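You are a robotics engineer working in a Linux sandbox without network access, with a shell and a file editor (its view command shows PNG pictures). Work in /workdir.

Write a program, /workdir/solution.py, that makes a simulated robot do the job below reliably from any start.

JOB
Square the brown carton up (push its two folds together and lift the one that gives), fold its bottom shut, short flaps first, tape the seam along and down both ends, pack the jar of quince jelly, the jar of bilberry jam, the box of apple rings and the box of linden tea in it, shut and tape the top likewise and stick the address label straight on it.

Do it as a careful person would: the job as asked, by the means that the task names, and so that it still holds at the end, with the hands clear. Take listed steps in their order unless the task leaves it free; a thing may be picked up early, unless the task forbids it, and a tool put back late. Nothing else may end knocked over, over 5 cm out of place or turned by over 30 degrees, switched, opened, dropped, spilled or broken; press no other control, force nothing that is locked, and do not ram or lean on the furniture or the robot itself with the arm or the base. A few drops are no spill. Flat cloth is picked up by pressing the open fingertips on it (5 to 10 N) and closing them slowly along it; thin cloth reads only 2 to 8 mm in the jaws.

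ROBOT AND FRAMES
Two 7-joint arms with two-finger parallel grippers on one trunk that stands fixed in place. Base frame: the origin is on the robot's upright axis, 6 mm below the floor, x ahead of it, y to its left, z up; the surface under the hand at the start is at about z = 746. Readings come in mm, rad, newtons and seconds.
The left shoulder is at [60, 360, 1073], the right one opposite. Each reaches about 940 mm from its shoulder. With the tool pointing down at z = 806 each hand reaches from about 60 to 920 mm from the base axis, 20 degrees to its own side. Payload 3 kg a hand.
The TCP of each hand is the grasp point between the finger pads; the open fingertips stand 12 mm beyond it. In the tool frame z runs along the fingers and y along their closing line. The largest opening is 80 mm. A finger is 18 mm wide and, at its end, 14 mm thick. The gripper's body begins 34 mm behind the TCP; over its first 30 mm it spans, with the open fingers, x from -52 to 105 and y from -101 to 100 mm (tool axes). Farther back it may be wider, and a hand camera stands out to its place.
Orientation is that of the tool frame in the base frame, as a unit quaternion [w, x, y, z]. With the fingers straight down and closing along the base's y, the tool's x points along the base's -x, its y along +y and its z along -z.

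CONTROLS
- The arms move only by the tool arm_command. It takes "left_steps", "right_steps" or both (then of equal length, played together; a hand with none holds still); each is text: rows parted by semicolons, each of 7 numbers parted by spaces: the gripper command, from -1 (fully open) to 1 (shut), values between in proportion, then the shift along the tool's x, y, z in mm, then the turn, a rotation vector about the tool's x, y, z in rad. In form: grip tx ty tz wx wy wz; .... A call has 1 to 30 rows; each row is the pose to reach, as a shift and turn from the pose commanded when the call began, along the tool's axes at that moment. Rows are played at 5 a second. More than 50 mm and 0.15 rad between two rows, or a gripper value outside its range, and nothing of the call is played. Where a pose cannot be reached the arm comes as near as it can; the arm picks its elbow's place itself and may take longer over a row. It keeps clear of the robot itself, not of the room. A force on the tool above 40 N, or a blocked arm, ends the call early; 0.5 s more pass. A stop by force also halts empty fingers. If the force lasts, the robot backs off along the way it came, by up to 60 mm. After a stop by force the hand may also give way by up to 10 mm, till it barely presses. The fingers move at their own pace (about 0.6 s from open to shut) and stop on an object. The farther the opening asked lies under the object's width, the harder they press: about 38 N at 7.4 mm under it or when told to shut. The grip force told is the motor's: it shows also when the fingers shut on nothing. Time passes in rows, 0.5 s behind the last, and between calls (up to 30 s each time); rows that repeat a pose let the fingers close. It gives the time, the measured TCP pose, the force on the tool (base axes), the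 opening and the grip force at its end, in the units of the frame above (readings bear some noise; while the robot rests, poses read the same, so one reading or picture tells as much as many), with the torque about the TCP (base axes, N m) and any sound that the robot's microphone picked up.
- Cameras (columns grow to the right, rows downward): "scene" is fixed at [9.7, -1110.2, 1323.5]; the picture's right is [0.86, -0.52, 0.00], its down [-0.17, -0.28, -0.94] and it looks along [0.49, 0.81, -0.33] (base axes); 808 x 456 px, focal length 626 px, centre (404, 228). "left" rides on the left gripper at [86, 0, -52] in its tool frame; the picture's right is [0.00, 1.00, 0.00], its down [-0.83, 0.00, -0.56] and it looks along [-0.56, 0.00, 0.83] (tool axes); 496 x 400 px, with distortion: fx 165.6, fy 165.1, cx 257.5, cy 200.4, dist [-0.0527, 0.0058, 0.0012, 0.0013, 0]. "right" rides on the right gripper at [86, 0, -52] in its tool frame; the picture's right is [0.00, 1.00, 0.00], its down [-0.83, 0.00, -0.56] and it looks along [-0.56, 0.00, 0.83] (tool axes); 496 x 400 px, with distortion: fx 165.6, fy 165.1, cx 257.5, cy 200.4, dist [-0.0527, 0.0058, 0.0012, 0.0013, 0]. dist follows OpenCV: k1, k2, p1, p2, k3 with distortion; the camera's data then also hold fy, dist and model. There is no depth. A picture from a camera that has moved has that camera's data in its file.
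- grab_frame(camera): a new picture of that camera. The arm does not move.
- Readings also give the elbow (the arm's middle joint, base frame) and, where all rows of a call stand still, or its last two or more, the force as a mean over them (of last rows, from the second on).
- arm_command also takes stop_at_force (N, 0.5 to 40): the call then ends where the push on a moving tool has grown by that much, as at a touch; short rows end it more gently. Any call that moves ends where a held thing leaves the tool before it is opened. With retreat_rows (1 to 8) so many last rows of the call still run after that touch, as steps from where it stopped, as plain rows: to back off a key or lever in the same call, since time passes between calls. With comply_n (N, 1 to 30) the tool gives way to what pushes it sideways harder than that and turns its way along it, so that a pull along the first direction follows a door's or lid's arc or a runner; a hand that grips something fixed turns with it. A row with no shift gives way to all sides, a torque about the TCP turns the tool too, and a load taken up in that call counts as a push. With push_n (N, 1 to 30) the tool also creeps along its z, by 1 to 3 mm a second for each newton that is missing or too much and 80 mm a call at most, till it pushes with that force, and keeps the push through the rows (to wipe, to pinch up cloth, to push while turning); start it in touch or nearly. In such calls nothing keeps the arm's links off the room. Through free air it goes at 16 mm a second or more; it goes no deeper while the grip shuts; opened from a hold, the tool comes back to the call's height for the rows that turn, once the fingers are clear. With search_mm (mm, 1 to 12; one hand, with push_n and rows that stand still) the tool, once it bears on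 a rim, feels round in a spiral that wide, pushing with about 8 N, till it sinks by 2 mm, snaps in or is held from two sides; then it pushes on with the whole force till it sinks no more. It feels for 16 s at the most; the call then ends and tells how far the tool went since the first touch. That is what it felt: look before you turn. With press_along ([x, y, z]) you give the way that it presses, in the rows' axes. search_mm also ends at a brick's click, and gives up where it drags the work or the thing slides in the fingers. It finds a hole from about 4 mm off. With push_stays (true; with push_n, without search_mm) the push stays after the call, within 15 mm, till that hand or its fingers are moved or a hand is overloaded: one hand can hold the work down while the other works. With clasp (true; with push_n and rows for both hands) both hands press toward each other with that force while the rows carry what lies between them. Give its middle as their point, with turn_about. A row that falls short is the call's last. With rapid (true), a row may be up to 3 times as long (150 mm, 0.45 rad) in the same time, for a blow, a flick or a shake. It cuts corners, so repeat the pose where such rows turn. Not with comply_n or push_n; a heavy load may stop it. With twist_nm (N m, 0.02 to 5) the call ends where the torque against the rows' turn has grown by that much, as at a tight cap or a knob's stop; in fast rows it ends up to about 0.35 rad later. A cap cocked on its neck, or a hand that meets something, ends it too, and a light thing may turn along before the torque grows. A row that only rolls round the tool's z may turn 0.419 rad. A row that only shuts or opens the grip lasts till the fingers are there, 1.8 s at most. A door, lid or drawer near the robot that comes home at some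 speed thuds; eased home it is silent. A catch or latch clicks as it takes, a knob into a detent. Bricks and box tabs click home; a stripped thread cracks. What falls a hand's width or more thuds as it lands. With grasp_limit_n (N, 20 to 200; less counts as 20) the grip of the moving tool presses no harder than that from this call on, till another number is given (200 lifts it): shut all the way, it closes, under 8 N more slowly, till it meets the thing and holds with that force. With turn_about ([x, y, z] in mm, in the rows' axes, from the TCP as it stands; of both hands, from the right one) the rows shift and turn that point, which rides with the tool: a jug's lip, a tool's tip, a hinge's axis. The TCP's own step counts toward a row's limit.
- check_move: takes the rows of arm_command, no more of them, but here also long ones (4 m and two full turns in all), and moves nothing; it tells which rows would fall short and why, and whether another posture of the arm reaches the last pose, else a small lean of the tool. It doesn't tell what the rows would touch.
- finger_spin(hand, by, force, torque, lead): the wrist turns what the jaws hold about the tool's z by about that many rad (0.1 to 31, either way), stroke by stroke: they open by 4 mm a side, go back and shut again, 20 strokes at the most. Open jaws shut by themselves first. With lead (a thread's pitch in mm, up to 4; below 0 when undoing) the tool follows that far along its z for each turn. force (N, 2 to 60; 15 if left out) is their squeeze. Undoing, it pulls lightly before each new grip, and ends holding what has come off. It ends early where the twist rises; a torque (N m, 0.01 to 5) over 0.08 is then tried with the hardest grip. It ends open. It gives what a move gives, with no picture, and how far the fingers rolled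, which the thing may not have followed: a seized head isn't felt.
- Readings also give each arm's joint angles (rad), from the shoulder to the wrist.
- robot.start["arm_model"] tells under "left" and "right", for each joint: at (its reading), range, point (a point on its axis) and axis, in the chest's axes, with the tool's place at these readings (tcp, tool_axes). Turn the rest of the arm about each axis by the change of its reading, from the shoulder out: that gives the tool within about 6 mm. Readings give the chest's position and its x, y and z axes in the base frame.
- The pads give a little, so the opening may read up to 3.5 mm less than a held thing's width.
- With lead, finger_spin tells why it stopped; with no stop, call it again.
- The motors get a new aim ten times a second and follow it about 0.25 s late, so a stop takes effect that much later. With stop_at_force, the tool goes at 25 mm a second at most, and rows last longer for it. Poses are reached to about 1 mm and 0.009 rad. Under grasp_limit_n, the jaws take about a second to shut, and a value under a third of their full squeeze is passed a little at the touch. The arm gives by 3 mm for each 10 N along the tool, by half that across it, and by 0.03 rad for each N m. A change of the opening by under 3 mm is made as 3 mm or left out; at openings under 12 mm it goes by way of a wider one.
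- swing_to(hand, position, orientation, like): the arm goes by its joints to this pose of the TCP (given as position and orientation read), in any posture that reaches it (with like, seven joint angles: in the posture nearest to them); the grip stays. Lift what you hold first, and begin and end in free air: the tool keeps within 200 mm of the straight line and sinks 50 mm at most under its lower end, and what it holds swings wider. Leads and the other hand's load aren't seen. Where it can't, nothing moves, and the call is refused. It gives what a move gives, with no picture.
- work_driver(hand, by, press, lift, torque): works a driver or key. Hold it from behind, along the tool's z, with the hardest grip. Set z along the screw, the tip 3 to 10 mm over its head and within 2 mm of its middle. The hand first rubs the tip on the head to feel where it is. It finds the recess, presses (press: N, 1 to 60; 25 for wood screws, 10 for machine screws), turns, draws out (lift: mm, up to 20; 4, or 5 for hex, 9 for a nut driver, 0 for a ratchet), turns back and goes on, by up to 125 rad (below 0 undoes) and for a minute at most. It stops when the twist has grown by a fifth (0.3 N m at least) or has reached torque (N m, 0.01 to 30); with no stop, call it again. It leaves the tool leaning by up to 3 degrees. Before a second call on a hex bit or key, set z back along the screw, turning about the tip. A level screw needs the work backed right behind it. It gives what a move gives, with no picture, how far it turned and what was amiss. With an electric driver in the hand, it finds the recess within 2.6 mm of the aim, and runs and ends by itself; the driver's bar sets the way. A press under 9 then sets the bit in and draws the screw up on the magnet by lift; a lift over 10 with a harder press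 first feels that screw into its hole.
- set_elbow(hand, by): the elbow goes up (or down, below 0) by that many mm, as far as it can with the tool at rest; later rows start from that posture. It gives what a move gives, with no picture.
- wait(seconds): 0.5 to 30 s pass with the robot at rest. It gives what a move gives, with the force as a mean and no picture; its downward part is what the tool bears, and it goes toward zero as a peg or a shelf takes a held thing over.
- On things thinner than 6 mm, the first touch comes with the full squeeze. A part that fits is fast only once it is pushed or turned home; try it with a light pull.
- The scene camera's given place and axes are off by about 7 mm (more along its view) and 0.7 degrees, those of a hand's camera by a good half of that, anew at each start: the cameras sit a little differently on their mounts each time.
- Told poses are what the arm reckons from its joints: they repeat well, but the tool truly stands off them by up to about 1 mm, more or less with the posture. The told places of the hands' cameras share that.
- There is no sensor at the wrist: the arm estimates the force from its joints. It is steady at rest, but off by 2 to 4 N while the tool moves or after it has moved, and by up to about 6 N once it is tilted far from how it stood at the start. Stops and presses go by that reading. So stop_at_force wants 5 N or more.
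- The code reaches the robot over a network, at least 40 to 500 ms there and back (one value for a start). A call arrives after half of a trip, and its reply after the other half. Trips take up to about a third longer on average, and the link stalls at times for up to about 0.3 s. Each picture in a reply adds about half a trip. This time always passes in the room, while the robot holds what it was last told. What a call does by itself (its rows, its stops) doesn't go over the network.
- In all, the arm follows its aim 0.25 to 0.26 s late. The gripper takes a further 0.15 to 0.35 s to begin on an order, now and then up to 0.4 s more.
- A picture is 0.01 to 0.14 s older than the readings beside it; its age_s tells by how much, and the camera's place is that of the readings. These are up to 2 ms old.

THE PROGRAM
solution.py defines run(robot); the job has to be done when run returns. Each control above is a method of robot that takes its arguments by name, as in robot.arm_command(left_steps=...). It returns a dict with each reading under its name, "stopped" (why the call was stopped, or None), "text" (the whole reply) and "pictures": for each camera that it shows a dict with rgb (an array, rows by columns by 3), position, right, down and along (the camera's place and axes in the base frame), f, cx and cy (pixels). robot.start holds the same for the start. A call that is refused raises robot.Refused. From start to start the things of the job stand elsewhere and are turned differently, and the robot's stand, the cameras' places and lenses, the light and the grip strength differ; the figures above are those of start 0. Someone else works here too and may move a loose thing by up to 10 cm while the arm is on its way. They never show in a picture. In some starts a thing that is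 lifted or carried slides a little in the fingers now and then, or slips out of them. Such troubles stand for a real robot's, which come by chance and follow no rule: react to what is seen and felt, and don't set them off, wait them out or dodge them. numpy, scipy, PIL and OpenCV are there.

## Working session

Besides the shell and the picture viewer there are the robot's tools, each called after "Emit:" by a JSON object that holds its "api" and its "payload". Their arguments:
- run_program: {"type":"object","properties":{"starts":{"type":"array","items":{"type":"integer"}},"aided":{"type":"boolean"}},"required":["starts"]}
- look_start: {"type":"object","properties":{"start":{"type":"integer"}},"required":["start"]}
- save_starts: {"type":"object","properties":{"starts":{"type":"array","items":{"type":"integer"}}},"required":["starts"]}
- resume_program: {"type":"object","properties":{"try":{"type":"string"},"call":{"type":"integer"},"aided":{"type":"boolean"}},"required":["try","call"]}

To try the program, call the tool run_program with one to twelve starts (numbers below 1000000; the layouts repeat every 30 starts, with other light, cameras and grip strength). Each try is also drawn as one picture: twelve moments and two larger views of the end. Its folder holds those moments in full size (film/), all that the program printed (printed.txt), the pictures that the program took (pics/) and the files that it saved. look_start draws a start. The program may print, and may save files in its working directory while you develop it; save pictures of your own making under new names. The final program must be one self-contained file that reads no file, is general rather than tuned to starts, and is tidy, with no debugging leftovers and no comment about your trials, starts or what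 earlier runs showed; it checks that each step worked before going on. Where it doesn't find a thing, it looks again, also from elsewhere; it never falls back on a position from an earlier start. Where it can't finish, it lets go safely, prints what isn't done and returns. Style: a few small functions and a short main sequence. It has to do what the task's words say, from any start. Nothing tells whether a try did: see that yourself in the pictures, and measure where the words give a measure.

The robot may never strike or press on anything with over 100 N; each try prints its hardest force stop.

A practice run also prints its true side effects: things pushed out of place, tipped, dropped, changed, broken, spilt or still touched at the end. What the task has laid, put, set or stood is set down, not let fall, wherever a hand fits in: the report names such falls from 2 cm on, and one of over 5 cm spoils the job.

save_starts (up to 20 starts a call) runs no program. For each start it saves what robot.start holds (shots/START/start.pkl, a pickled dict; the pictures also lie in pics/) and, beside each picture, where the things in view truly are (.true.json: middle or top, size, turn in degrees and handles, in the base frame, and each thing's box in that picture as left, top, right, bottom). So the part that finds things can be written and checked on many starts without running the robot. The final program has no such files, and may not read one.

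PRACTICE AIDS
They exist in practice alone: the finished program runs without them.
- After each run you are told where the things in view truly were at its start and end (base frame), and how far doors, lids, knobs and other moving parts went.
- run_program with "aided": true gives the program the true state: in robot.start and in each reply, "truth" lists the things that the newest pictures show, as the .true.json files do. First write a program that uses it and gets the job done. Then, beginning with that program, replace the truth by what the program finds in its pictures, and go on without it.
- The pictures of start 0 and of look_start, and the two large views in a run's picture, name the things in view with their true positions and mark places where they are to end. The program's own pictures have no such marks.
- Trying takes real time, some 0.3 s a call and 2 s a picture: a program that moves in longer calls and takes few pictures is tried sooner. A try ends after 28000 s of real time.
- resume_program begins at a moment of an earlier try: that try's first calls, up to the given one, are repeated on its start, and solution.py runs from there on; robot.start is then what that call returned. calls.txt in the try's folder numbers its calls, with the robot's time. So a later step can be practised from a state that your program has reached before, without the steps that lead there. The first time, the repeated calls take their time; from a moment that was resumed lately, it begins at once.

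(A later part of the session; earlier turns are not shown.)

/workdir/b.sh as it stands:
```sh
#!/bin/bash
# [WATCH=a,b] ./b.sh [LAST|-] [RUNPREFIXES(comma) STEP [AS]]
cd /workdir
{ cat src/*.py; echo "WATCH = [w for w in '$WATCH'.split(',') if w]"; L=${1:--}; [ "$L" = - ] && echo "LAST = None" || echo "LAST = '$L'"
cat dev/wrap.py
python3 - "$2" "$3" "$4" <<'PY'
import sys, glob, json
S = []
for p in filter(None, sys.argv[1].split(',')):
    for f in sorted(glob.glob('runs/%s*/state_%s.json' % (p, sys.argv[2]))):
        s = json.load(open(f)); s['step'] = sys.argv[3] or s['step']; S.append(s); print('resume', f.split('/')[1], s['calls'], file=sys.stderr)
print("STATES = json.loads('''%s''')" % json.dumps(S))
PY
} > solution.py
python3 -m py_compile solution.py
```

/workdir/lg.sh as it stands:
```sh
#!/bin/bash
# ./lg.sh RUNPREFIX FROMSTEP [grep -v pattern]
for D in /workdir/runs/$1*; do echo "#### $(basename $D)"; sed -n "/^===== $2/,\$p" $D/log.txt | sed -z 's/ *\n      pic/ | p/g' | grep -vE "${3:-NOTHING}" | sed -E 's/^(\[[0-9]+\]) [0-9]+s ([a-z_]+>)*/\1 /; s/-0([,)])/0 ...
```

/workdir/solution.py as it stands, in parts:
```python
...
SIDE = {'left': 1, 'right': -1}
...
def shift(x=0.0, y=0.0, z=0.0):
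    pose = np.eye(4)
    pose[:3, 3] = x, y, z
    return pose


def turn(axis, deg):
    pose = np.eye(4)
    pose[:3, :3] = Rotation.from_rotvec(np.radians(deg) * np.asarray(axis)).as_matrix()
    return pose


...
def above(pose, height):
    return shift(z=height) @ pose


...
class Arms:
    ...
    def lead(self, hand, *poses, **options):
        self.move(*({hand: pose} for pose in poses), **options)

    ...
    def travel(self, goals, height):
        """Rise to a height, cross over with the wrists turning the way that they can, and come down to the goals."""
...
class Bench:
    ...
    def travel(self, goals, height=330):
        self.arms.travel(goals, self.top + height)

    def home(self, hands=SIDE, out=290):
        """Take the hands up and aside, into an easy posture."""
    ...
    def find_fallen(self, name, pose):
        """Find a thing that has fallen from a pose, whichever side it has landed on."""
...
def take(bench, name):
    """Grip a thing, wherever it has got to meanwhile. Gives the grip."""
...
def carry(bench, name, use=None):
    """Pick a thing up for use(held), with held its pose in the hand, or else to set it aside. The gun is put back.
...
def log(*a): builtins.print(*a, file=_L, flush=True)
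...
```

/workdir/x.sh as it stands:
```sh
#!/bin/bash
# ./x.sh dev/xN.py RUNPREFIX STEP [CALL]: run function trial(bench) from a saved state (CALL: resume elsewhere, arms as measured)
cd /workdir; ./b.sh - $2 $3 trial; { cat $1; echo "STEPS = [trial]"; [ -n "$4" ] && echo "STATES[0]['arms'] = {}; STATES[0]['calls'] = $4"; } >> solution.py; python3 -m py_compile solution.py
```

```bash
cd /workdir && ./lg.sh 076_start21 trial | cut -c1-200 | head -50; sed -n 485,520p runs/076_start21/calls.txt | cut -c1-120; cat dev/wrap.py
```

```text
#### 076_start21
===== trial call 488 t 932.1
CHECK fallen tape gun (0.17,0.37) True (309,125,65) (431.2,-506.4,119.9) true ['(429,-507,760,121,176)']
[515] travel:971 R(441,-558,843) g80 
 [516] see tape gun False (.36,.35) (431.2,-506.4,119.9) true (423,-512,761,120,175)
 [521] see tape gun False (.37,.36) (431.2,-506.4,119.9) true (421,-514,761,120,174)
 [542] see tape gun True (.41,.39) (422.3,-517.1,118.1) true None
[543] travel:971 R(430,-568,843) g80 
 [544] see tape gun False (.34,.32) (422.3,-517.1,118.1) true (415,-522,761,118,174)
 [549] see tape gun False (.36,.36) (422.3,-517.1,118.1) true (414,-524,760,118,176)
 [570] see tape gun False (.34,.36) (422.3,-517.1,118.1) true None
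RETRY trial: the tape gun is not to be seen
[571] grip:512 L(600,144,1098) g80 
[572] let_go:513 L(599,144,1168) g80 
[573] grip:512 R(600,-144,1098) g80 
[574] let_go:513 R(599,-144,1168) g80 
CHECK fallen tape gun (0.12,0.38) True (309,125,65) (404.3,-536.2,114.5) true ['(401,-536,760,115,174)']
[604] travel:971 R(409,-588,843) g80 
 [605] see tape gun True (.38,.40) (403.4,-537.2,113.3) true (403,-536,760,115,176)
[606] travel:952 R(413,-604,803) g42 
 [607] see tape gun True (.39,.40) (403.8,-537.3,112.6) true (403,-536,760,115,176)
[608] feel:500 R(413,-604,758) g42 
[609] grip:958 R(413,-604,758) g30 
[610] close_in:959 R(407,-589,758) g30 
[611] grip:960 R(407,-589,758) g22 
[612] carry:1051 R(407,-589,858) g22 
[614] travel:1016 L(520,-180,1187) g80 R(521,-182,982) e(0,0,0) F(-1,0,-6) g22 | p 615 lb=90 S bb=90 ft=52 bt=52 w=88 c(500.0,94.0,785.5) yaw-81 gun(502,-184,931,118,84)
[616] turn_gun_over:1017 L(520,-180,1159) g80 ## left hand out of reach, approached as far as the arm can: row 10 (row 10: the arm would meet the other arm; short by 5.0 mm and 0.175 rad)
 q [[0.527, 0.595, 0.543, 1.068, -0.297, 1.548, -1.182], [0.593, 0.403, -0.641, 2.051, 1.101, 1.798, -2.594]]
[620] travel:986 R(407,-589,798) g22 
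[621] feel:500 R(407,-591,760) e(0,-2,2) F(-1,-5,6) g22 
[622] grip:512 R(407,-591,760) e(0,-2,2) F(-1,-2,2) g44 
[623] let_go:513 R(418,-615,822) g44 
RETRY trial: a pose was out of reach
[624] grip:512 L(470,290,1062) g80 
[625] let_go:513 L(470,290,1133) g80 
[626] grip:512 R(418,-615,822) g66 
[627] let_go:513 R(428,-642,887) g66 
CHECK fallen tape gun (0.16,0.43) True (309,125,65) (404.7,-538.6,111.1) true ['(404,-537,760,113,176)']
[657] travel:971 R(406,-591,844) g80 
 [658] see tape gun True (.39,.39) (404.9,-538.6,111.3) true (404,-537,760,113,176)
[659] travel:952 R(412,-605,803) g42 
 [660] see tape gun True (.38,.38) (404.9,-539.1,110.6) true (404,-537,760,113,176)
[661] feel:500 R(411,-606,758) g42 
[662] grip:958 R(412,-606,758) g30 
[663] close_in:959 R(406,-591,758) g30 
[664] grip:960 R(406,-591,758) g22 
[665] carry:1051 R(406,-591,858) g22 
[667] travel:1016 L(520,-180,1188) g80 R(521,-181,982) g22 | p 668 lb=90 S bb=90 ft=52 bt=52 w=88 c(500.0,94.0,785.5) yaw-81 gun(502,-183,932,121,84)
[669] turn_gun_over:1017 L(520,-180,1159) g80 ## left hand out of reach, approached as far as the arm can: row 10 (row 10: the arm would meet the other arm; short by 5.0 mm and 0.175 rad)
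485 926.2 s arm_command
486 928.0 s arm_command
487 930.0 s arm_command
488 932.1 s arm_command
489 934.7 s arm_command
490 935.5 s swing_to
491 936.3 s swing_to
492 936.4 s grab_frame
493 936.7 s grab_frame
494 938.5 s arm_command
495 938.6 s grab_frame
496 938.8 s grab_frame
497 940.7 s arm_command
498 940.8 s grab_frame
499 940.9 s grab_frame
500 943.2 s arm_command
501 943.3 s grab_frame
502 943.5 s grab_frame
503 946.8 s arm_command
504 946.9 s grab_frame
505 947.1 s grab_frame
506 950.2 s arm_command
507 950.2 s grab_frame
508 950.4 s grab_frame
509 953.5 s arm_command
510 953.6 s grab_frame
511 953.8 s grab_frame
512 959.7 s arm_command
513 961.3 s swing_to
514 962.9 s swing_to
515 966.9 s arm_command
516 967.0 s grab_frame
517 971.9 s arm_command
518 972.7 s swing_to
519 973.6 s swing_to
520 973.7 s grab_frame

# ---- development wrapper
import base64, builtins, json, pickle, sys, time, traceback, zlib
np.set_printoptions(precision=1, suppress=True, linewidth=250)
_L = open('log.txt', 'w')
def print(*a): log('RETRY', str(a[0])[:170])
def log(*a): builtins.print(*a, file=_L, flush=True)
NAMES = {'apple rings': ('box of apple rings', 90), 'linden tea': ('box of linden tea', 90), 'quince jelly': ('jar of quince jelly', 0), 'bilberry jam': ('jar of bilberry jam', 0), 'feeder': ('address label', 90), 'tape gun': ('blue tape gun', 0), 'leaflet': ('leaflet', 90)}
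PIV = {'left bottom': (0, 120, 46.5), 'right bottom': (0, -120, 46.5), 'left top': (0, 120, -46.5), 'right top': (0, -120, -46.5),
       'front bottom': (85, 0, 50.5), 'back bottom': (-85, 0, 50.5), 'front top': (85, 0, -50.5), 'back top': (-85, 0, -50.5)}
def f1(v, n=0): return '(' + ','.join('%.*f' % (n, x) for x in v) + ')'
def fp(T): return f1([*T[:2, 3], yaw_of(T)], 1)
def carton_truth(t):
    got = {n: t['brown carton ' + n + ' flap'] for n in PIV if 'brown carton ' + n + ' flap' in t}
    s = ' '.join('%s%s=%.0f' % (n[0], n.split()[1][0], g['now']) for n, g in got.items() if abs(g['now']) > 2)
    w = [t[n]['now'] if 'back' not in n else 180 - t[n]['now'] for n in t if n.endswith(' wall') and 'now' in t[n]]
    if w: s += ' w=%.0f' % w[0]
    if w and w[0] < 70:
        c = t.get('brown carton inside')
        if c and 'top' in c: s += ' flat' + fp(level(*c['top'], c['yaw'] + 90) @ shift(44.5, -85))
    else:
        for p, q in (('', ' back wall'), (' left wall', ' right wall')):
            p, q = t.get('brown carton' + p), t.get('brown carton' + q)
            if p and q: s += ' c' + f1(np.add(p['centre'], q['centre']) / 2, 1); break
        c = t.get('brown carton') or t.get('brown carton inside')
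        if c and 'yaw' in c: s += ' yaw%.0f' % wrap(c['yaw'] + 90, 180)
    return s
def where():
    fs = [f for f in traceback.extract_stack()[:-2] if f.name not in ('call', 'move', 'lead', 'run', '<module>', '<listcomp>', 'spy', 'look') and f.filename == where.__code__.co_filename]
    return '>'.join(dict.fromkeys(f.name for f in fs[-3:])) + ':%d' % ([f.lineno for f in fs if f.name not in ('travel', 'home', 'bear', 'grip', 'swing', 'approach', 'locate')] or [0])[-1]
class Spy:
    def __init__(s, robot, n):
        s.r, s.n, s.start, s.Refused, s.truth, s.fresh = robot, n, robot.start, robot.Refused, {}, {}
    def __getattr__(s, name):
        def spy(**k):
            s.n += 1
            r = getattr(s.r, name)(**k)
            if name == 'grab_frame':
                t = {t['name']: t for t in r.get('truth') or []}; s.truth.update(t); s.fresh.update(t)
                return r
            if 'left_position' not in r: return r
            s.fresh = {}; s.pending = (s.n, where(), [h for h in SIDE if h + '_steps' in k], r)
            return r
        return spy
def report(arms):
    n, w, hands, r = arms.robot.pending
    extra = [l for l in r['text'].split('\n') if l and not l.startswith(('left_', 'right_', 'chest', 'time_s', 'truth', 'stops so far', 'left joints allow', 'right joints allow', 'hardest press'))]
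    if 'home' in w and not extra or 'look_around' in w and not extra: return
    log('[%d] %.0fs %s' % (n, r['time_s'], w), *('%s%s e%s F%s g%.0f' % (h[0].upper(), f1(r[h + '_position']), f1((arms.pose(h) - arms.aimed[h])[:3, 3], int('lay_tape>creep' in w)), f1(r[h + '_force']), r[h + '_finger_gap']) for h in hands), *('E%s' % f1(r[h + '_elbow']) for h in ['left'] if abs(r[h + '_elbow'][1]) > 470), ('## ' + ' | '.join(extra)[:330]) if extra else '')
def patch():
    move, call, in_place, locate = Arms.move, Arms.call, Bench.in_place, Bench.locate
    def spy(self, *a, **k):
        move(self, *a, **k); report(self)
        if any(w in self.robot.pending[1] for w in WATCH) and 'home' not in self.robot.pending[1]:
            inside = any(w in self.robot.pending[1] for w in ('pack_', 'deliver'))
            self.robot.grab_frame(camera=self.robot.pending[2][0] if inside else 'scene'); log('      pic', self.robot.n, carton_truth(self.robot.fresh), *(['label' + f1([*t['centre'], t['yaw'], t['tilt'], *t['foot_top_z']]) for t in [self.robot.fresh.get('address label')] if t and 'label' in self.robot.pending[1]]), *(['gun' + f1([*t['centre'], t['yaw'], t['tilt']]) for t in [self.robot.fresh.get('blue tape gun')] if t and 'over' in self.robot.pending[1]]), *(n[:3] + f1([*t['centre'], t['yaw'], t['tilt']]) for n in GOODS for t in [self.robot.fresh.get(NAMES[n][0])] if inside and t and abs(t['centre'][1]) < 150))
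    Arms.move = spy
    def spy(self, *a, **k):
        try: call(self, *a, **k)
        except Failed: report(self); log('   q', [self.reply[h + '_joint angles'] for h in SIDE]); raise
        if 'leant' in self.reply['text']: report(self)
    Arms.call = spy
    def seen(b, name):
        t = b.arms.robot.fresh
        if name == 'carton': return carton_truth(t)
        t = t.get(NAMES[name][0]) if name in NAMES else None
        return t and f1([*t['centre'], t['yaw'] + NAMES[name][1], t['tilt']])
    global fit
    fit0 = fit; Q = []
    def fit(*a, **k):
        r = fit0(*a, **k); Q.append(r[1]); return r
    def spy(self, name, *a, **k):
        Q.clear(); r = in_place(self, name, *a, **k); log('   [%d] in_place' % self.arms.robot.n, name, r, f1([max(Q[:len(self.forms(name))]), max(Q[-len(self.forms(name)):])], 2).replace('0.', '.'), fp(self.at[name]), 'true', seen(self, name)); return r
    Bench.in_place = spy
    fallen = Bench.find_fallen
    def spy(self, name, *a):
        Q.clear()
        try: fallen(self, name, *a)
        finally: log('CHECK fallen', name, f1(np.reshape(Q, (-1, 5)).max(1), 2), self.overturned(name), f1(size_of(self, name)), fp(self.at[name]), 'true', [f1([*t['centre'], t['yaw'], t['tilt']]) for t in [self.arms.robot.truth.get(NAMES[name][0])] if t])
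    Bench.find_fallen = spy
    global gun_grip, find_label, is_taped, check_label_held
    gg, fl, it, ch = gun_grip, find_label, is_taped, check_label_held
    def gun_grip(bench, top):
        grip = gg(bench, top); log('CHECK gun', Q[-1], apply(GUN_GRIP @ inv(grip), [(0, 0, 29), ROLLER]).ravel(), bench.arms.reply['right_finger_force']); return grip
    def true_label(bench):
        t = bench.arms.robot.truth; l = t.get('address label'); c = [t[n]['yaw'] for n in ('brown carton', 'brown carton back wall') if n in t and 'yaw' in t[n]]
        return l and [f1([wrap(l['yaw'] - y, 90) for y in c], 1), l['tilt']]
    def find_label(bench):
        try: label = fl(bench)
        except Failed: log('CHECK label failed', Q[-1], true_label(bench)); raise
        log('CHECK label %.2f' % Q[-1], fp(inv(bench.at['carton'] @ LABEL_PLACE) @ label), 'true', true_label(bench)); return label
    def check_label_held(*a):
        try: ch(*a)
        finally: log('CHECK held', Q[-1])
    def is_taped(*a):
        global all
        def all(g): v = [np.mean(p > .07).round(2) for p in g.gi_frame.f_locals['.0'].__reduce__()[1][0]]; log('CHECK tape', *v); return builtins.all(g)
        try: return it(*a)
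        finally: del all
def freeze(v):
    if isinstance(v, Part): return ('PART', v.colours, v.corners.tolist())
    if isinstance(v, np.ndarray): return ('ARR', (v.round().astype(int) if v.size > 3000 else v).tolist())
    if isinstance(v, dict): return {k: freeze(x) for k, x in v.items()}
    if isinstance(v, list):
        for n, g in [*globals().items(), *(('SHAPES[%r]' % k, x) for k, x in SHAPES.items()), *(('FORMS[%d][%d]' % (i, j), x) for i, f in enumerate(FORMS) for j, x in enumerate(f))]:
            if g is v: return ('NAME', n)
        return [freeze(x) for x in v]
    return v.item() if isinstance(v, np.generic) else v
def thaw(v):
    if isinstance(v, dict): return {k: thaw(x) for k, x in v.items()}
    if isinstance(v, list) and v:
        if v[0] == 'PART': return Part(tuple(v[1]), np.array(v[2]))
        if v[0] == 'ARR': return np.array(v[1])
        if v[0] == 'NAME': return eval(v[1])
        return [thaw(x) for x in v]
    return v
def run(robot):
    STATE = min(STATES, key=lambda s: abs(s.get('t', 0) - robot.start['time_s']) + norm(np.array(s.get('p', (0, 0, 0))) - robot.start['left_position'])) if STATES and robot.start['time_s'] > 0 else None
    patch(); spy = Spy(robot, STATE['calls'] if STATE else 0); bench = Bench(spy)
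    steps = [s if callable(s) else s[0] for s in STEPS]; names = [s.__name__ for s in steps]
    if STATE:
        vars(bench).update(thaw(STATE['bench'])); vars(bench.arms).update(thaw(STATE['arms']))
    try:
        for act in steps[names.index(STATE['step']) if STATE else 0: names.index(LAST) + 1 if LAST else None] + [None]:
            name = act.__name__ if act else (names + ['end'])[names.index(LAST or names[-1]) + 1]
            json.dump(dict(step=name, calls=spy.n, t=bench.arms.reply['time_s'], p=list(bench.arms.reply['left_position']), bench=freeze({k: v for k, v in vars(bench).items() if k != 'arms'}), arms=freeze(dict(aimed=bench.arms.aimed, opening=bench.arms.opening))), open('state_%s.json' % name, 'w'))
            log('=====', name, 'call', spy.n, 't', bench.arms.reply['time_s'])
            if act and not attempt(bench, act): raise Failed('gave up')
            if name == 'survey':
                json.dump(spy.truth, open('truth.json', 'w'))
                log('top %.1f' % bench.top, [t['foot_top_z'][0] for n, t in spy.truth.items() if 'quince' in n], *(n + fp(p) for n, p in bench.at.items()))
            if name == 'make_room' and act: log(*(n + fp(p) + ' room %.0f' % bench.room(apply(p, spaces()[n]), FIXED).min() for n, p in bench.spots.items()))
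    except Failed as e:
        log('FAILED', name, str(e)[:200]); builtins.print('FAILED', name)
    except Exception:
        log('CRASH', traceback.format_exc()[-900:]); builtins.print('CRASH', name)
    for c in ('scene', 'left', 'right'): spy.grab_frame(camera=c)
    log('END', carton_truth(spy.fresh))
```

```bash
cd /workdir && cat src/d_arms.py src/e_bench.py
```

```text
# ------------------------------------------------------------------ the arms

DOWN = turn(Y, 180)
HOME_JOINTS = [0.1, 0, 0, 2.3, 0, 1.0, 0.1]
SHOULDERS, WRIST = {'left': (60, 360, 1073), 'right': (60, -360, 1073)}, (0, 0, -207)


class Failed(Exception):
    """A step did not work."""


class Blocked(Failed):
    """A hand has met something."""


class Unreachable(Failed):
    """An arm has not got to a pose."""


class Slipped(Failed):
    """What was held has left the fingers."""


def aim(hand, lean=0, twist=0, pitch=0):
    """Fingers down, then: pitch lifts the camera, twist swings it outward, lean lays the wrist outward."""
    return turn(X, -SIDE[hand] * lean) @ turn(Z, -SIDE[hand] * twist) @ turn(Y, pitch) @ DOWN


def tips(point, orientation, x=0, y=0):
    """The tool pose that puts a spot of the fingertips' plane on a point."""
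    return shift(*point) @ orientation @ shift(-x, -y, -12)


def both(pose_of, *args, frame=np.eye(4)):
    return {hand: frame @ pose_of(hand, *args) for hand in SIDE}


def moved(change, poses):
    return {hand: change @ pose for hand, pose in poses.items()}


def twist_of(hand, pose):
    """A pose's twist, within the turn that the wrist can make."""
    _, _, z, w = Rotation.from_matrix((pose @ DOWN)[:3, :3]).as_quat()
    return wrap(-SIDE[hand] * 2 * np.degrees(np.arctan2(z, w)) - 45) + 45


def strain(hand, pose):
    """Zero where a hand is at ease; it grows toward the ends of the reach and of the wrist."""
    x, y, _ = (apply(pose, WRIST) - SHOULDERS[hand]) * (1, SIDE[hand], 1)
    reach, wrist = np.hypot(x, y), twist_of(hand, pose) + np.degrees(np.arctan2(y, x)) - 45
    outward = pose[:2, 2] @ (x, SIDE[hand] * y) / reach
    return max(0, abs(wrist) - 135) + max(0, abs(reach - 530) - 200) + 200 * max(0, outward - .3)


def stretch(hand, pose):
    """How far the wrist is from the shoulder."""
    x, y, z = apply(pose, WRIST) - SHOULDERS[hand]
    return np.hypot(np.hypot(x, y) - 88, z)


def eased(hand, pose):
    """A hand that points down is tilted about the TCP where its elbow would have to fold or stretch fully."""
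    for _ in range(3 if pose[2, 2] < -.8 else 0):
        x, y, _ = apply(pose, WRIST) - SHOULDERS[hand]
        outward = np.clip(stretch(hand, pose), 228, 700) - stretch(hand, pose)
        pose = pose @ turn(np.array([-y, x, 0]) / np.hypot(x, y) @ pose[:3, :3], outward / 3.6)
    return pose


def paced(start, end, speed=240, spin=42):
    """Rows from some hands' poses to others, at speed (mm/s) and spin (deg/s) at the most."""
    steps = [step(start[hand], end[hand]) for hand in start]
    count = int(5 * max(max(norm(way) / speed, np.degrees(norm(angle)) / spin) for way, angle in steps)) + 1
    return [{hand: between(start[hand], end[hand], (i + 1) / count) for hand in start} for i in range(count)]


class Arms:
    """Moves both hands through poses in the base frame."""

    def __init__(self, robot):
        self.robot, self.reply, self.heard = robot, robot.start, ''
        self.aimed = both(self.pose)
        self.opening = dict.fromkeys(SIDE, 80)

    def pose(self, hand):
        pose = shift(*self.reply[hand + '_position'])
        pose[:3, :3] = Rotation.from_quat(np.roll(self.reply[hand + '_orientation'], -1)).as_matrix()
        return pose

    def gap(self, hand):
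        return self.reply[hand + '_finger_gap']

    def call(self, control, **arguments):
        try:
            self.reply = getattr(self.robot, control)(**arguments)
        except self.robot.Refused as refusal:
            raise Failed(str(refusal))
        text, stopped = self.reply['text'], self.reply['stopped']
        self.heard += ' '.join(line for line in text.splitlines() if 'heard' in line)
        if stopped or 'out of reach' in text and control != 'set_elbow':
            self.aimed = both(self.pose)
            if not stopped:
                raise Unreachable('a pose was out of reach')
            raise (Slipped if 'left the tool' in stopped else Blocked if 'force' in stopped else Failed)(stopped)

    def row(self, hand, pose):
        numbers = [1 - self.opening[hand] / 40, *np.concatenate(step(self.aimed[hand], pose))]
        return ' '.join(f'{number:.5f}' for number in numbers)

    def move(self, *waypoints, speed=220, spin=40, **options):
        """Go through waypoints, each a dict of poses by hand."""
        rows = [{hand: self.aimed[hand] for waypoint in waypoints for hand in waypoint}]
        for waypoint in waypoints:
            for row in paced(rows[-1], {**rows[-1], **waypoint}, speed, spin):
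                rows += paced(rows[-1], {hand: eased(hand, row[hand]) for hand in row})
        rows.append(rows[-1])
        for first in range(1, len(rows), 30):
            batch = rows[first:first + 30]
            steps = {hand + '_steps': '; '.join(self.row(hand, row[hand]) for row in batch) for hand in batch[0]}
            self.call('arm_command', **steps, **options)
            self.aimed.update(batch[-1])

    def lead(self, hand, *poses, **options):
        self.move(*({hand: pose} for pose in poses), **options)

    def feel(self, hand, pose, early=0):
        """Go gently to a pose. A touch ends the move, and may come that much early."""
        try:
            self.lead(hand, pose, stop_at_force=12)
        except Blocked:
            if apart(self.pose(hand), pose, 0) > early:
                raise

    def grip(self, hands, gap, limit=200):
        self.opening.update(dict.fromkeys(hands, gap))
        self.move(*[{hand: self.aimed[hand] for hand in hands}] * 3, grasp_limit_n=limit)

    def let_go(self, hands):
        """Open the fingers a little and draw the hands back along them."""
        for hand in hands:
            self.grip([hand], min(80, self.gap(hand) + 22))
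            self.lead(hand, self.aimed[hand] @ shift(z=-70), speed=100)
            self.opening[hand] = 80

    def swing(self, hand, pose):
        orientation = np.roll(Rotation.from_matrix(pose[:3, :3]).as_quat(), 1)
        self.call('swing_to', hand=hand, position=pose[:3, 3].tolist(), orientation=orientation.tolist(),
                  like=HOME_JOINTS)
        self.aimed[hand] = pose

    def travel(self, goals, height):
        """Rise to a height, cross over with the wrists turning the way that they can, and come down to the goals."""
        def high(poses):
            return {hand: above(poses[hand], max(0, height - poses[hand][2, 3])) for hand in goals}
        start, end, middle = high(self.aimed), high(goals), {}
        for hand in goals:
            middle[hand] = between(start[hand], end[hand], .5)
            twists = twist_of(hand, start[hand]), twist_of(hand, end[hand])
            if np.ptp(twists) > 140:
                middle[hand] = shift(*middle[hand][:3, 3]) @ aim(hand, twist=np.mean(twists))
        self.move(start, middle, end, goals)

    def creep(self, hands, direction, depth, slack):
        """Creep along a direction till each hand is held back by depth: a light, springy press. Tells if it is."""
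        gone = 0
        while gone < depth + slack:
            missing = {hand: depth - apply(self.aimed[hand] - self.pose(hand), Z * 12) @ direction for hand in hands}
            if max(map(abs, missing.values())) < .8:
                return True
            self.move({hand: shift(*direction * missing[hand]) @ self.aimed[hand] for hand in hands}, speed=15)
            gone += max(map(abs, missing.values()))
        return False

    def bear(self, hands, depth, slack=12):
        """Bear down lightly on what is under the fingertips. Gives the poses that do so."""
        if not self.creep(hands, -Z, depth, slack):
            raise Failed('there was nothing to press on')
        return {hand: self.aimed[hand] for hand in hands}


# ------------------------------------------------------------------ the table and what stands on it

# Places of the left hand's camera (x, y, z), with the hand's twist and pitch; the right hand mirrors them.
SURVEY = [(500, 190, 1150, 0, -9), (420, 200, 1150, 0, -48), (500, 450, 1150, 0, -19),
          (560, 420, 1150, 90, -24), (640, 330, 1150, 170, -19), (600, 230, 1150, 90, 0)]


class Bench:
    """What is known of the table and the things on it."""

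    def __init__(self, robot):
        self.arms = Arms(robot)
        self.mounts = dict.fromkeys(SIDE, np.eye(4))
        self.shapes = {**SHAPES, 'carton': FLAT}
        self.at, self.spots, self.hand_for = {}, {}, {'feeder': 'left', 'tape gun': 'right'}
        self.top, self.table, self.busy = self.arms.pose('left')[2, 3] - 330, None, None

    def look(self, hands=SIDE):
        return [View(hand, self.arms.robot.grab_frame(camera=hand)['pictures'][hand], self.arms.gap(hand),
                     self.mounts[hand]) for hand in hands]

    def look_around(self):
        views = []
        for x, y, z, twist, pitch in SURVEY:
            self.arms.move({hand: shift(x, side * y, z) @ aim(hand, 0, twist, pitch) @ shift(*-CAMERA[:3, 3])
                            for hand, side in SIDE.items()})
            views += self.look()
        return views

    def travel(self, goals, height=330):
        self.arms.travel(goals, self.top + height)

    def home(self, hands=SIDE, out=290):
        """Take the hands up and aside, into an easy posture."""
        height = max(330, size_of(self, 'carton')[2] + 170)
        goals = {hand: shift(470, SIDE[hand] * out, self.top + height) @ DOWN for hand in hands}
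        if 'left forearm leant' in self.arms.reply['text']:
            self.arms.call('set_elbow', hand='left', by=300)
        with suppress(Unreachable):
            self.travel(goals, height)
        for hand in hands:
            self.arms.swing(hand, goals[hand])

    def inset(self, points):
        """How far points lie inside the table's edge."""
        return -self.table.distance(points * (1, 1, 0))

    def room(self, points, names):
        """The distance of each point from the nearest of the named things."""
        return np.min([part.distance(apply(inv(self.at[name]), points))
                       for name in names for part in self.shapes[name]], 0, initial=1e3)

    def search(self, name, form, views, free_height=False):
        """Find a thing round where it was last, or anywhere on the table. Gives its pose and how well it fits."""
        def vacant(points):
            return (self.inset(points) > -30) & (self.room(points + Z * 20, set(self.at) - {name, 'carton'}) > 12)
        last = self.at.get(name, shift(650))
        reach = (360, 360) if name in self.at else (520, 820)
        candidates = scan(LEAFLET_FOOT if name == 'leaflet' else form, views, (*last[:2, 3], self.top), reach, vacant)
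        if name not in ('tape gun', 'feeder', *JARS):
            candidates = [(pose @ turn(Z, 180 * (pose[:3, 0] @ last[:3, 0] < 0)), score) for pose, score in candidates]
        return best_fit(form, views, candidates, free_height)

    def forms(self, name):
        """The shapes that a thing may have now."""
        return next((forms for forms in FORMS if self.shapes[name] in forms), [self.shapes[name]])

    def in_place(self, name, views, within=15):
        """Whether the views show a thing near where it was; if so, its pose and form are brought up to date."""
        def best_form(start):
            return max(((*fit(form, views, start), form) for form in self.forms(name)), key=lambda found: found[1])
        pose, quality, form = best_form(self.at[name])
        if quality < .7:
            elsewhere = best_form(self.search(name, self.shapes[name], views)[0])
            if elsewhere[1] > quality + .1 * (quality > .38):
                pose, quality, form = elsewhere
        off = apart(pose, self.at[name], 0)
        if quality < (.38 if off > 6 else .28) - .13 * (name == 'tape gun') or off > within:
            return False
        self.at[name], self.shapes[name] = pose, form
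        return True

    def unmoved(self, name):
        """A quick check that tolerates a poor view and changes nothing."""
        pose, quality = fit(self.shapes[name], self.look(), self.at[name])
        return quality > .25 and apart(pose, self.at[name], 0) < 10

    def locate(self, name):
        """Find a thing with the hands out of the way, looking from more places if need be."""
        views = []
        for look in (self.look, self.look_around):
            self.home()
            views += [view for view in look() if self.hand_for.get(name, view.hand) == view.hand]
            if self.in_place(name, views, within=350):
                return self.at[name]
        raise Failed(f'the {name} is not to be seen')

    def expect(self, form, pose):
        """See that the carton has taken a new form; if not, it counts as having the old one still."""
        old, self.shapes['carton'], self.at['carton'] = self.shapes['carton'], form, pose
        try:
            self.locate('carton')
        except Failed:
            self.shapes['carton'] = old
            raise

    def find_fallen(self, name, pose):
        """Find a thing that has fallen from a pose, whichever side it has landed on."""
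        self.at[name] = level(*pose[:2, 3], self.top, yaw_of(pose))
        self.home()
        views = [view for view in self.look() + self.look_around() if view.hand == self.hand_for[name]]
        found = [(*self.search(name, form, views), form) for form in [SHAPES[name], *TUMBLED[name]]]
        pose, quality, form = max(found, key=lambda one: one[1] + .1 * (one is found[0]))
        if quality < .27:
            raise Failed(f'the {name} has fallen out of sight')
        self.at[name], self.shapes[name] = pose, form
        self.home()

    def overturned(self, name):
        return name not in BOXES and self.shapes[name] is not SHAPES[name]

    def approach(self, name, hover, height=330):
        """Bring hands to hover(), a dict of poses, and follow the thing if it has been moved meanwhile."""
        for _ in range(3):
            self.travel(hover(), height)
            if self.in_place(name, self.look(hover())):
                return self.at[name]
            self.locate(name)
        raise Failed(f'the {name} is not where it seems to be')


def find_table(bench, views):
    """The table's rough height is where the views agree on its colour."""
    plane = grid(range(100, 1300, 8), range(-900, 900, 8), (0,)).reshape(150, -1, 3)
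    shares = {z: share(views, ('table',), plane + Z * z) for z in range(690, 800, 6)}
    bench.top = min(shares, key=lambda z: np.sum(shares[z] * (1 - shares[z])))
    patches = cv2.connectedComponents(np.uint8(shares[bench.top] > .7))[1]
    large = (np.bincount(patches.ravel()) > 800)[patches] & (patches > 0)
    corners = cv2.boxPoints(cv2.minAreaRect(plane[large][:, :2].astype(np.float32)))
    bench.table = Part((), np.array([(x, y, z) for x, y in corners for z in (-1e3, 1e3)]))


def slots_on_left(flat, views):
    """Whether the dark slots between the flaps lie left of the flat carton's middle."""
    def brightness(side):
        lines = grid([*range(-120, -60, 5), *range(65, 125, 5)], side * np.arange(22, 46), (12,)).reshape(24, 24, 3)
        pixels = [view.project(apply(flat, lines)) for view in views]
        across = sum(sample(view.smooth[..., 0], spots).mean(0) for view, spots in zip(views, pixels)
                     if sample(view.free, spots).min() > .99)
        return np.min(across) / (np.max(across) + 1)
    return brightness(1) < brightness(-1)


def survey(bench):
    """Calibrate the hands' cameras, and find the table and everything on it."""
    bench.mounts, bench.at = dict.fromkeys(SIDE, np.eye(4)), {}
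    views = bench.look() + bench.look_around()
    bench.mounts = calibrate(views)
    for view in views:
        view.pose = view.pose @ bench.mounts[view.hand]
    find_table(bench, views)
    for name, form in bench.shapes.items():
        bench.at[name], _ = bench.search(name, form, views, free_height=True)
    bench.top = np.median([bench.at[name][2, 3] for name in (*GOODS, 'feeder', 'tape gun')]) - .5
    for name, pose in bench.at.items():
        bench.at[name], quality = fit(bench.shapes[name], views, above(pose, bench.top - pose[2, 3]))
        if quality < .35:
            raise Failed(f'the {name} is not to be seen')
    if not slots_on_left(bench.at['carton'], views):
        bench.at['carton'] = bench.at['carton'] @ turn(Z, 180)
    for pair in (BOXES, JARS):
        bench.hand_for.update(zip(sorted(pair, key=lambda name: -bench.at[name][1, 3]), SIDE))
```

```bash
cd /workdir && cat > dev/x21.py <<'E'
def trial(bench):
    bench.at['carton'] = bench.spots['taping']
    bench.arms.opening = dict.fromkeys(SIDE, 80)
    origin = bench.at['tape gun']
    try:
        bench.find_fallen('tape gun', origin)
        carry(bench, 'tape gun')
    except Failed as e: log('FAILED', e)
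E
WATCH=turn_gun_over,set_down ./x.sh dev/x21.py 075_start21 tape_top 574; sed -i "s/if t and 'over' in self.robot.pending\[1\]/if t/" solution.py
```

```text
resume 075_start21 450
```

Emit:
{"api": "resume_program", "payload": {"try": "076_start21", "call": 574, "aided": true}}

```text
start 21: the program ran to its end; ended at 1102 s after 46 calls; force stops 0; side effects: none; picture: runs/078_start21/film.png
truly, at the start (base frame, mm): brown carton middle [518.0, 54.0, 735.0], turned -95.0 degrees; jar of quince jelly middle [436.0, 308.0, 764.0], turned 138.0 degrees; brown carton inside top [474.0, 58.0, 822.0], turned -95.0 degrees; jar of bilberry jam middle [519.0, -285.0, 764.0], turned -165.0 degrees; box of apple rings middle [379.0, -296.0, 753.0], turned -99.0 degrees; box of linden tea middle [500.0, 223.0, 751.0], turned -88.0 degrees; address label middle [672.0, 272.0, 808.0], turned -95.0 degrees; label feeder middle [698.0, 270.0, 771.0], turned -95.0 degrees; brown carton back wall middle [504.0, -116.0, 745.0], turned to 178.0 degrees (shut 90.0, open 0.0); brown carton right wall middle [501.0, -151.0, 738.0], turned to 2.0 degrees (shut 90.0, open 0.0); brown carton back bottom flap middle [411.0, -108.0, 745.0], turned to 0.0 degrees (shut 90.0, open 0.0); brown carton back top flap middle [598.0, -123.0, 745.0], turned to 0.0 degrees (shut 90.0, open 0.0); brown carton right top flap middle [591.0, -158.0, 738.0], turned to -0.0 degrees (shut 90.0, open 0.0); brown carton front bottom flap middle [425.0, 62.0, 735.0], turned to 0.0 degrees (shut 90.0, open 0.0); brown carton front top flap middle [612.0, 46.0, 735.0], turned to 0.0 degrees (shut 90.0, open 0.0); brown carton left wall middle [521.0, 89.0, 742.0], turned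 to 2.0 degrees (shut 90.0, open 0.0)
truly, at the end (base frame, mm): brown carton middle [483.0, 179.0, 785.0], turned 9.0 degrees; address label middle [672.0, 272.0, 808.0], turned -95.0 degrees; blue tape gun middle [580.0, -445.0, 762.0], turned 40.0 degrees; brown carton front top flap middle [489.0, 145.0, 863.0], turned to 52.2 degrees (shut 90.0, open 0.0); brown carton left top flap middle [422.0, 83.0, 833.0], turned to 88.9 degrees (shut 90.0, open 0.0); brown carton right top flap middle [578.0, 105.0, 833.0], turned to 88.9 degrees (shut 90.0, open 0.0); brown carton back top flap middle [512.0, 42.0, 863.0], turned to 52.3 degrees (shut 90.0, open 0.0); brown carton left wall middle [380.0, 74.0, 786.0], turned to 87.7 degrees (shut 90.0, open 0.0); label feeder middle [698.0, 270.0, 771.0], turned -95.0 degrees; brown carton back wall middle [517.0, 9.0, 786.0], turned to 92.3 degrees (shut 90.0, open 0.0); brown carton back bottom flap middle [510.0, 51.0, 735.0], turned to 89.9 degrees (shut 90.0, open 0.0)
truly, parts that move: brown carton back wall turns from 90 (shut) to 0 (open) degrees: 178 at the start, 92.3 to 178 on the way, 92.3 at the end; brown carton right wall turns from 90 (shut) to 0 (open) degrees: 2 at the start, 2 to 87.7 on the way, 87.7 at the end; brown carton back bottom flap turns from 90 (shut) to 0 (open) degrees: 0 at the start, 0 to 89.9 on the way, 89.9 at the end; brown carton back top flap turns from 90 (shut) to 0 (open) degrees: 0 at the start, 0 to 52.3 on the way, 52.3 at the end; brown carton right top flap turns from 90 (shut) to 0 (open) degrees: -0 at the start, -0 to 88.9 on the way, 88.9 at the end; brown carton front bottom flap turns from 90 (shut) to 0 (open) degrees: 0 at the start, 0 to 0 on the way, 0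 at the end; brown carton front top flap turns from 90 (shut) to 0 (open) degrees: 0 at the start, 0 to 52.2 on the way, 52.2 at the end; brown carton left wall turns from 90 (shut) to 0 (open) degrees: 2 at the start, 2 to 87.7 on the way, 87.7 at the end
```

```bash
cd /workdir && ./lg.sh 078_start21 trial | cut -c1-220 | head -60
```

```text
#### 078_start21
===== trial call 574 t 1041.7
CHECK fallen tape gun (0.78,0.37) False (306,125,51) (577.8,-452.1,39.5) true ['(579,-451,762,39,0)']
[601] travel:972 R(568,-482,842) g80 
 [602] see tape gun True (.46,.46) (579.8,-451.1,39.1) true (579,-451,762,39,0)
[603] travel:953 R(558,-491,802) g42 
 [604] see tape gun True (.24,.23) (578.2,-449.6,40.4) true (579,-451,762,39,0)
[605] feel:500 R(557,-490,758) g42 
[606] grip:959 R(557,-490,758) g30 
[607] close_in:960 R(569,-480,758) g30 
[608] grip:961 R(569,-479,757) g22 
[609] carry:1043 R(569,-480,857) g22 
[610] travel:987 R(569,-479,797) g22 | p 611 lb=90 S bb=90 ft=52 bt=52 w=88 c(500.0,94.0,785.5) yaw-81 gun(580,-447,802,40,1)
[612] feel:500 R(569,-479,758) g22 | p 613 lb=90 S bb=90 ft=52 bt=52 w=88 c(500.0,94.0,785.5) yaw-81 gun(580,-447,763,41,0)
[614] grip:512 R(569,-480,758) g44 | p 615 lb=90 S bb=90 ft=52 bt=52 w=88 c(500.0,94.0,785.5) yaw-81 gun(580,-445,762,40,0)
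[616] let_go:513 R(555,-491,825) g44 | p 617 lb=90 S bb=90 ft=52 bt=52 w=88 c(500.0,94.0,785.5) yaw-81 gun(580,-445,762,40,0)
===== end call 617 t 1101.7
END lb=90 S bb=90 ft=52 bt=52 w=88 c(500.0,94.0,785.5) yaw-81
```

```bash
cd /workdir && cat src/f_poses.py | sed -n 40,82p; grep -n -i "gun\|UPSIDE\|PLATE" src/b_shapes.py
```

```text
def on_flap(hinge, angle, radius):
    """Distance from the carton's middle and height over the hinge of a spot on a flap's outer face."""
    return hinge - radius * sin(angle) + CARD * cos(angle), radius * cos(angle) + CARD * sin(angle)


def edge_press(hand, angle, depth):
    """Shut fingers on the free edge of the short flap on the hand's side."""
    along, height = on_flap(HALF_LENGTH - 2 * cos(angle), angle, FLAP - 2 * sin(angle))
    return tips((5, SIDE[hand] * along, height - CARD - depth), aim(hand, pitch=22), -9)


def short_press(hand, angle):
    """The open left hand from above, or the right one from the side, on its short flap."""
    if hand == 'left':
        along, height = on_flap(HALF_LENGTH, angle, 78)
        return tips((5, along, height - CARD), aim(hand, pitch=22), -9, 42)
    along, height = on_flap(HALF_LENGTH - 5, min(angle + 5, 88), 30)
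    return tips((-87, -along, height - CARD), aim(hand, 80, -90), -9)


def long_pinch(hand, angle, off=0):
    """A hand from the side round the end of a long flap: the right has the near one, the left the far one."""
    pose = shift(-HALF_WIDTH) @ turn(Y, angle) @ shift(-2, -110 - off, 72) @ aim('right', 80, -90)
    return turn(Z, 90 + 90 * SIDE[hand]) @ pose


def long_press(hand, angle, rise=0):
    """Shut fingers from above on the same long flap."""
    across, height = on_flap(HALF_WIDTH, angle, 68)
    orientation = aim('right', 20 if hand == 'right' else 0, 90)
    return turn(Z, 90 + 90 * SIDE[hand]) @ tips((-across, -95, height + rise), orientation, 9, -12)


def label_pinch(swivel=0, tilt=0):
    """The left hand from the side round a corner of the label, in the label's frame. A tilt dips the free edge."""
    return tips((-48, 22, 0), turn(X, -tilt) @ turn(Z, swivel) @ aim('left', 59))


def gun_at(along, height, pitch, grip=GUN_GRIP):
    """The right hand with the gun's roller over the seam (along x), the gun's nose pitched down."""
    return shift(along, 0, height) @ turn(Y, pitch) @ turn(X, 90) @ shift(*-ROLLER) @ grip


49:SIDE_PLATE = Part(('white',), np.array([(x, y, z) for x, y in ((-39, -31), (-39, 21), (63, 22), (143, -45), (137, -56))
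54:    'tape gun': [HANDLE, ROLL, HUB, NOSE],
68:GUN_ON_EDGE = posed(SHAPES['tape gun'], turn(X, -90))
72:GOODS, FIXED = BOXES + JARS, ('feeder', 'tape gun', 'leaflet')
74:UPSIDE_DOWN = shift(z=27) @ turn(Y, -4) @ turn(X, 180) @ shift(z=-29)
80:    'tape gun': [posed([HANDLE, ROLL, NOSE, SIDE_PLATE], UPSIDE_DOWN)],
```

```bash
cd /workdir && sed -n 40,50p src/b_shapes.py; sed -n 1,16p src/f_poses.py
```

```text
def skewed(part, across, angle):
    """The carton's shape where it stands out of square by an angle."""
    lever = (part.corners - part.corners.mean(0)) @ across
    return [Part(part.colours, part.corners - np.outer(lever, Y) * sin(angle))]


HANDLE = Part(('blue',), grid((-153, -20), (-27.5, -5.5), (14, 44)))
ROLL, HUB = Part(BROWN, disc(38, 9.5, 53, 5, 53)), Part(('blue',), disc(38, 9.5, 37, 53, 55))
NOSE = Part(('black', *BROWN), disc(142.5, -51.5, 11, 4, 54))
SIDE_PLATE = Part(('white',), np.array([(x, y, z) for x, y in ((-39, -31), (-39, 21), (63, 22), (143, -45), (137, -56))
                                        for z in (0, 3)]))
# ------------------------------------------------------------------ hand poses at the carton
# The carton's frame stands on the table under its middle, with y along its length.

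FLAT_TO_TUBE = shift(y=HALF_WIDTH)
GUN_GRIP = shift(-30, -17, 25) @ turn(Y, -15) @ DOWN
BEHIND_PLATE = shift(-49, -17, 27) @ turn(Y, 20)
SECOND_GRIP = shift(-78, -17, 26) @ turn(Y, -20) @ turn(Z, 180) @ DOWN
ROLLER = np.array([142.5, -51.5, 29])
LABEL_PLACE = level(40, 0, TOP_RIM + CARD, -90)


def fold_push(hand, angle, depth=0):
    """The fingertips' edge in the notch of a fold, with the short walls at an angle. The left fold stays down."""
    if hand == 'left':
        lean = np.interp(angle, (20, 50, 92), (12, 15, 38))
        height = 18 * sin(lean) + np.interp(lean, (12, 26, 38), (0, 2.5, 8.5))
```

```bash
cd /workdir && cat > dev/x22.py <<'E'
def flip(bench):
    arms = bench.arms
    bench.home()
    g = take(bench, 'tape gun'); held = inv(g) @ bench.at['tape gun']
    arms.lead('right', above(g, 100), speed=100)
    x, y = bench.at['tape gun'][:2, 3]
    goal = shift(x, y + 40, bench.top + 160) @ turn(X, 22) @ turn(Y, 90) @ turn(X, 90) @ inv(held)
    with suppress(Failed):
        bench.travel({'right': goal})
    with suppress(Failed):
        arms.opening['right'] = 80
        arms.lead('right', arms.aimed['right'], arms.aimed['right'], shift(0, -170, 60) @ arms.aimed['right'])
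def trial(bench):
    origin = bench.at['tape gun']
    try:
        bench.find_fallen('tape gun', origin)
        carry(bench, 'tape gun')
    except Failed as e: log('FAILED', e)
E
WATCH=turn_gun_over,set_down ./b.sh; { cat dev/x22.py; echo "STEPS=[survey,flip,trial]"; } >> solution.py; sed -i "s/if t and 'over' in self.robot.pending\[1\]/if t/" solution.py
```

```text
(no output)
```

Emit:
{"api": "run_program", "payload": {"starts": [21,52], "aided": true}}

```text
start 21: the program ran to its end; ended at 97 s after 60 calls; force stops 0; side effects: none; picture: runs/079_start21/film.png
truly, at the start (base frame, mm): brown carton middle [518.0, 54.0, 735.0], turned -95.0 degrees; jar of quince jelly middle [436.0, 308.0, 764.0], turned 138.0 degrees; brown carton inside top [474.0, 58.0, 822.0], turned -95.0 degrees; jar of bilberry jam middle [519.0, -285.0, 764.0], turned -165.0 degrees; box of apple rings middle [379.0, -296.0, 753.0], turned -99.0 degrees; box of linden tea middle [500.0, 223.0, 751.0], turned -88.0 degrees; address label middle [672.0, 272.0, 808.0], turned -95.0 degrees; label feeder middle [698.0, 270.0, 771.0], turned -95.0 degrees; brown carton back wall middle [504.0, -116.0, 745.0], turned to 178.0 degrees (shut 90.0, open 0.0); brown carton right wall middle [501.0, -151.0, 738.0], turned to 2.0 degrees (shut 90.0, open 0.0); brown carton back bottom flap middle [411.0, -108.0, 745.0], turned to 0.0 degrees (shut 90.0, open 0.0); brown carton back top flap middle [598.0, -123.0, 745.0], turned to 0.0 degrees (shut 90.0, open 0.0); brown carton right top flap middle [591.0, -158.0, 738.0], turned to -0.0 degrees (shut 90.0, open 0.0); brown carton front bottom flap middle [425.0, 62.0, 735.0], turned to 0.0 degrees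 (shut 90.0, open 0.0); brown carton front top flap middle [612.0, 46.0, 735.0], turned to 0.0 degrees (shut 90.0, open 0.0); brown carton left wall middle [521.0, 89.0, 742.0], turned to 2.0 degrees (shut 90.0, open 0.0)
truly, at the end (base frame, mm): jar of quince jelly middle [436.0, 308.0, 764.0], turned 138.0 degrees; brown carton inside top [474.0, 58.0, 822.0], turned -95.0 degrees; jar of bilberry jam middle [519.0, -285.0, 764.0], turned -165.0 degrees; box of apple rings middle [351.0, -261.0, 753.0], turned -72.0 degrees; box of linden tea middle [500.0, 223.0, 751.0], turned -88.0 degrees; address label middle [672.0, 272.0, 808.0], turned -95.0 degrees; brown carton back top flap middle [598.0, -123.0, 745.0], turned to 0.0 degrees (shut 90.0, open 0.0); brown carton right top flap middle [591.0, -158.0, 738.0], turned to -0.0 degrees (shut 90.0, open 0.0); brown carton left top flap middle [611.0, 81.0, 742.0], turned to 0.0 degrees (shut 90.0, open 0.0); label feeder middle [698.0, 270.0, 771.0], turned -95.0 degrees; brown carton back wall middle [504.0, -115.0, 745.0], turned to 178.0 degrees (shut 90.0, open 0.0); brown carton left wall middle [521.0, 89.0, 742.0], turned to 2.0 degrees (shut 90.0, open 0.0); brown carton front top flap middle [612.0, 46.0, 735.0], turned to 0.0 degrees (shut 90.0, open 0.0); brown carton left bottom flap middle [432.0, 96.0, 742.0], turned to 0.0 degrees (shut 90.0, open 0.0); brown carton back bottom flap middle [411.0, -107.0, 745.0], turned to 0.0 degrees (shut 90.0, open 0.0); leaflet middle [894.0, -113.0, 866.0], turned -95.0 degrees
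truly, parts that move: brown carton back wall turns from 90 (shut) to 0 (open) degrees: 178 at the start, 178 to 178 on the way, 178 at the end; brown carton right wall turns from 90 (shut) to 0 (open) degrees: 2 at the start, 2 to 2 on the way, 2 at the end; brown carton back bottom flap turns from 90 (shut) to 0 (open) degrees: 0 at the start, 0 to 0 on the way, 0 at the end; brown carton back top flap turns from 90 (shut) to 0 (open) degrees: 0 at the start, 0 to 0 on the way, 0 at the end; brown carton right top flap turns from 90 (shut) to 0 (open) degrees: -0 at the start, -0 to -0 on the way, -0 at the end; brown carton front bottom flap turns from 90 (shut) to 0 (open) degrees: 0 at the start, 0 to 0 on the way, 0 at the end; brown carton front top flap turns from 90 (shut) to 0 (open) degrees: 0 at the start, 0 to 0 on the way, 0 at the end; brown carton left wall turns from 90 (shut) to 0 (open) degrees: 2 at the start, 2 to 2 on the way, 2 at the end

start 52: the program ran to its end; ended at 97 s after 60 calls; force stops 0; side effects: none; picture: runs/079_start52/film.png
truly, at the start (base frame, mm): brown carton middle [530.0, 43.0, 742.0], turned -93.0 degrees; jar of quince jelly middle [423.0, 295.0, 771.0], turned 111.0 degrees; brown carton inside top [486.0, 45.0, 829.0], turned -93.0 degrees; jar of bilberry jam middle [535.0, -299.0, 771.0], turned -97.0 degrees; box of apple rings middle [391.0, -293.0, 760.0], turned -108.0 degrees; box of linden tea middle [551.0, 348.0, 758.0], turned -110.0 degrees; address label middle [705.0, 192.0, 816.0], turned -64.0 degrees; leaflet middle [842.0, -126.0, 873.0], turned -103.0 degrees; brown carton back top flap middle [614.0, -133.0, 752.0], turned to 0.0 degrees (shut 90.0, open 0.0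); label feeder middle [728.0, 203.0, 778.0], turned -64.0 degrees; brown carton back wall middle [520.0, -127.0, 752.0], turned to 178.0 degrees (shut 90.0, open 0.0); brown carton front top flap middle [624.0, 37.0, 742.0], turned to 0.0 degrees (shut 90.0, open 0.0); brown carton left top flap middle [622.0, 72.0, 749.0], turned to 0.0 degrees (shut 90.0, open 0.0); brown carton back bottom flap middle [426.0, -121.0, 752.0], turned to 0.0 degrees (shut 90.0, open 0.0); brown carton left wall middle [532.0, 78.0, 749.0], turned to 2.0 degrees (shut 90.0, open 0.0); blue tape gun middle [610.0, -448.0, 769.0], turned -5.0 degrees
truly, at the end (base frame, mm): jar of quince jelly middle [423.0, 295.0, 771.0], turned 111.0 degrees; brown carton inside top [486.0, 45.0, 829.0], turned -93.0 degrees; jar of bilberry jam middle [533.0, -290.0, 772.0], turned -99.0 degrees; box of apple rings middle [391.0, -293.0, 760.0], turned -108.0 degrees; box of linden tea middle [551.0, 348.0, 758.0], turned -110.0 degrees; address label middle [705.0, 192.0, 816.0], turned -64.0 degrees; brown carton back top flap middle [614.0, -133.0, 752.0], turned to 0.0 degrees (shut 90.0, open 0.0); label feeder middle [728.0, 203.0, 778.0], turned -64.0 degrees; brown carton back wall middle [520.0, -127.0, 752.0], turned to 178.0 degrees (shut 90.0, open 0.0); brown carton left top flap middle [622.0, 72.0, 749.0], turned to 0.0 degrees (shut 90.0, open 0.0); brown carton left wall middle [532.0, 78.0, 749.0], turned to 2.0 degrees (shut 90.0, open 0.0); leaflet middle [842.0, -126.0, 873.0], turned -103.0 degrees; brown carton front top flap middle [624.0, 37.0, 742.0], turned to 0.0 degrees (shut 90.0, open 0.0); brown carton left bottom flap middle [443.0, 83.0, 749.0], turned to 0.0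 degrees (shut 90.0, open 0.0); brown carton back bottom flap middle [426.0, -121.0, 752.0], turned to 0.0 degrees (shut 90.0, open 0.0); blue tape gun middle [564.0, -420.0, 827.0], turned 128.0 degrees
truly, parts that move: brown carton back top flap turns from 90 (shut) to 0 (open) degrees: 0 at the start, 0 to 0 on the way, 0 at the end; brown carton back wall turns from 90 (shut) to 0 (open) degrees: 178 at the start, 178 to 178 on the way, 178 at the end; brown carton front top flap turns from 90 (shut) to 0 (open) degrees: 0 at the start, 0 to 0 on the way, 0 at the end; brown carton left top flap turns from 90 (shut) to 0 (open) degrees: 0 at the start, 0 to 0 on the way, 0 at the end; brown carton back bottom flap turns from 90 (shut) to 0 (open) degrees: 0 at the start, 0 to 0 on the way, 0 at the end; brown carton left wall turns from 90 (shut) to 0 (open) degrees: 2 at the start, 2 to 2 on the way, 2 at the end; brown carton left bottom flap turns from 90 (shut) to 0 (open) degrees: 0 at the start, 0 to 0 on the way, 0 at the end; brown carton front bottom flap turns from 90 (shut) to 0 (open) degrees: 0 at the start, 0 to 0 on the way, 0 at the end
```

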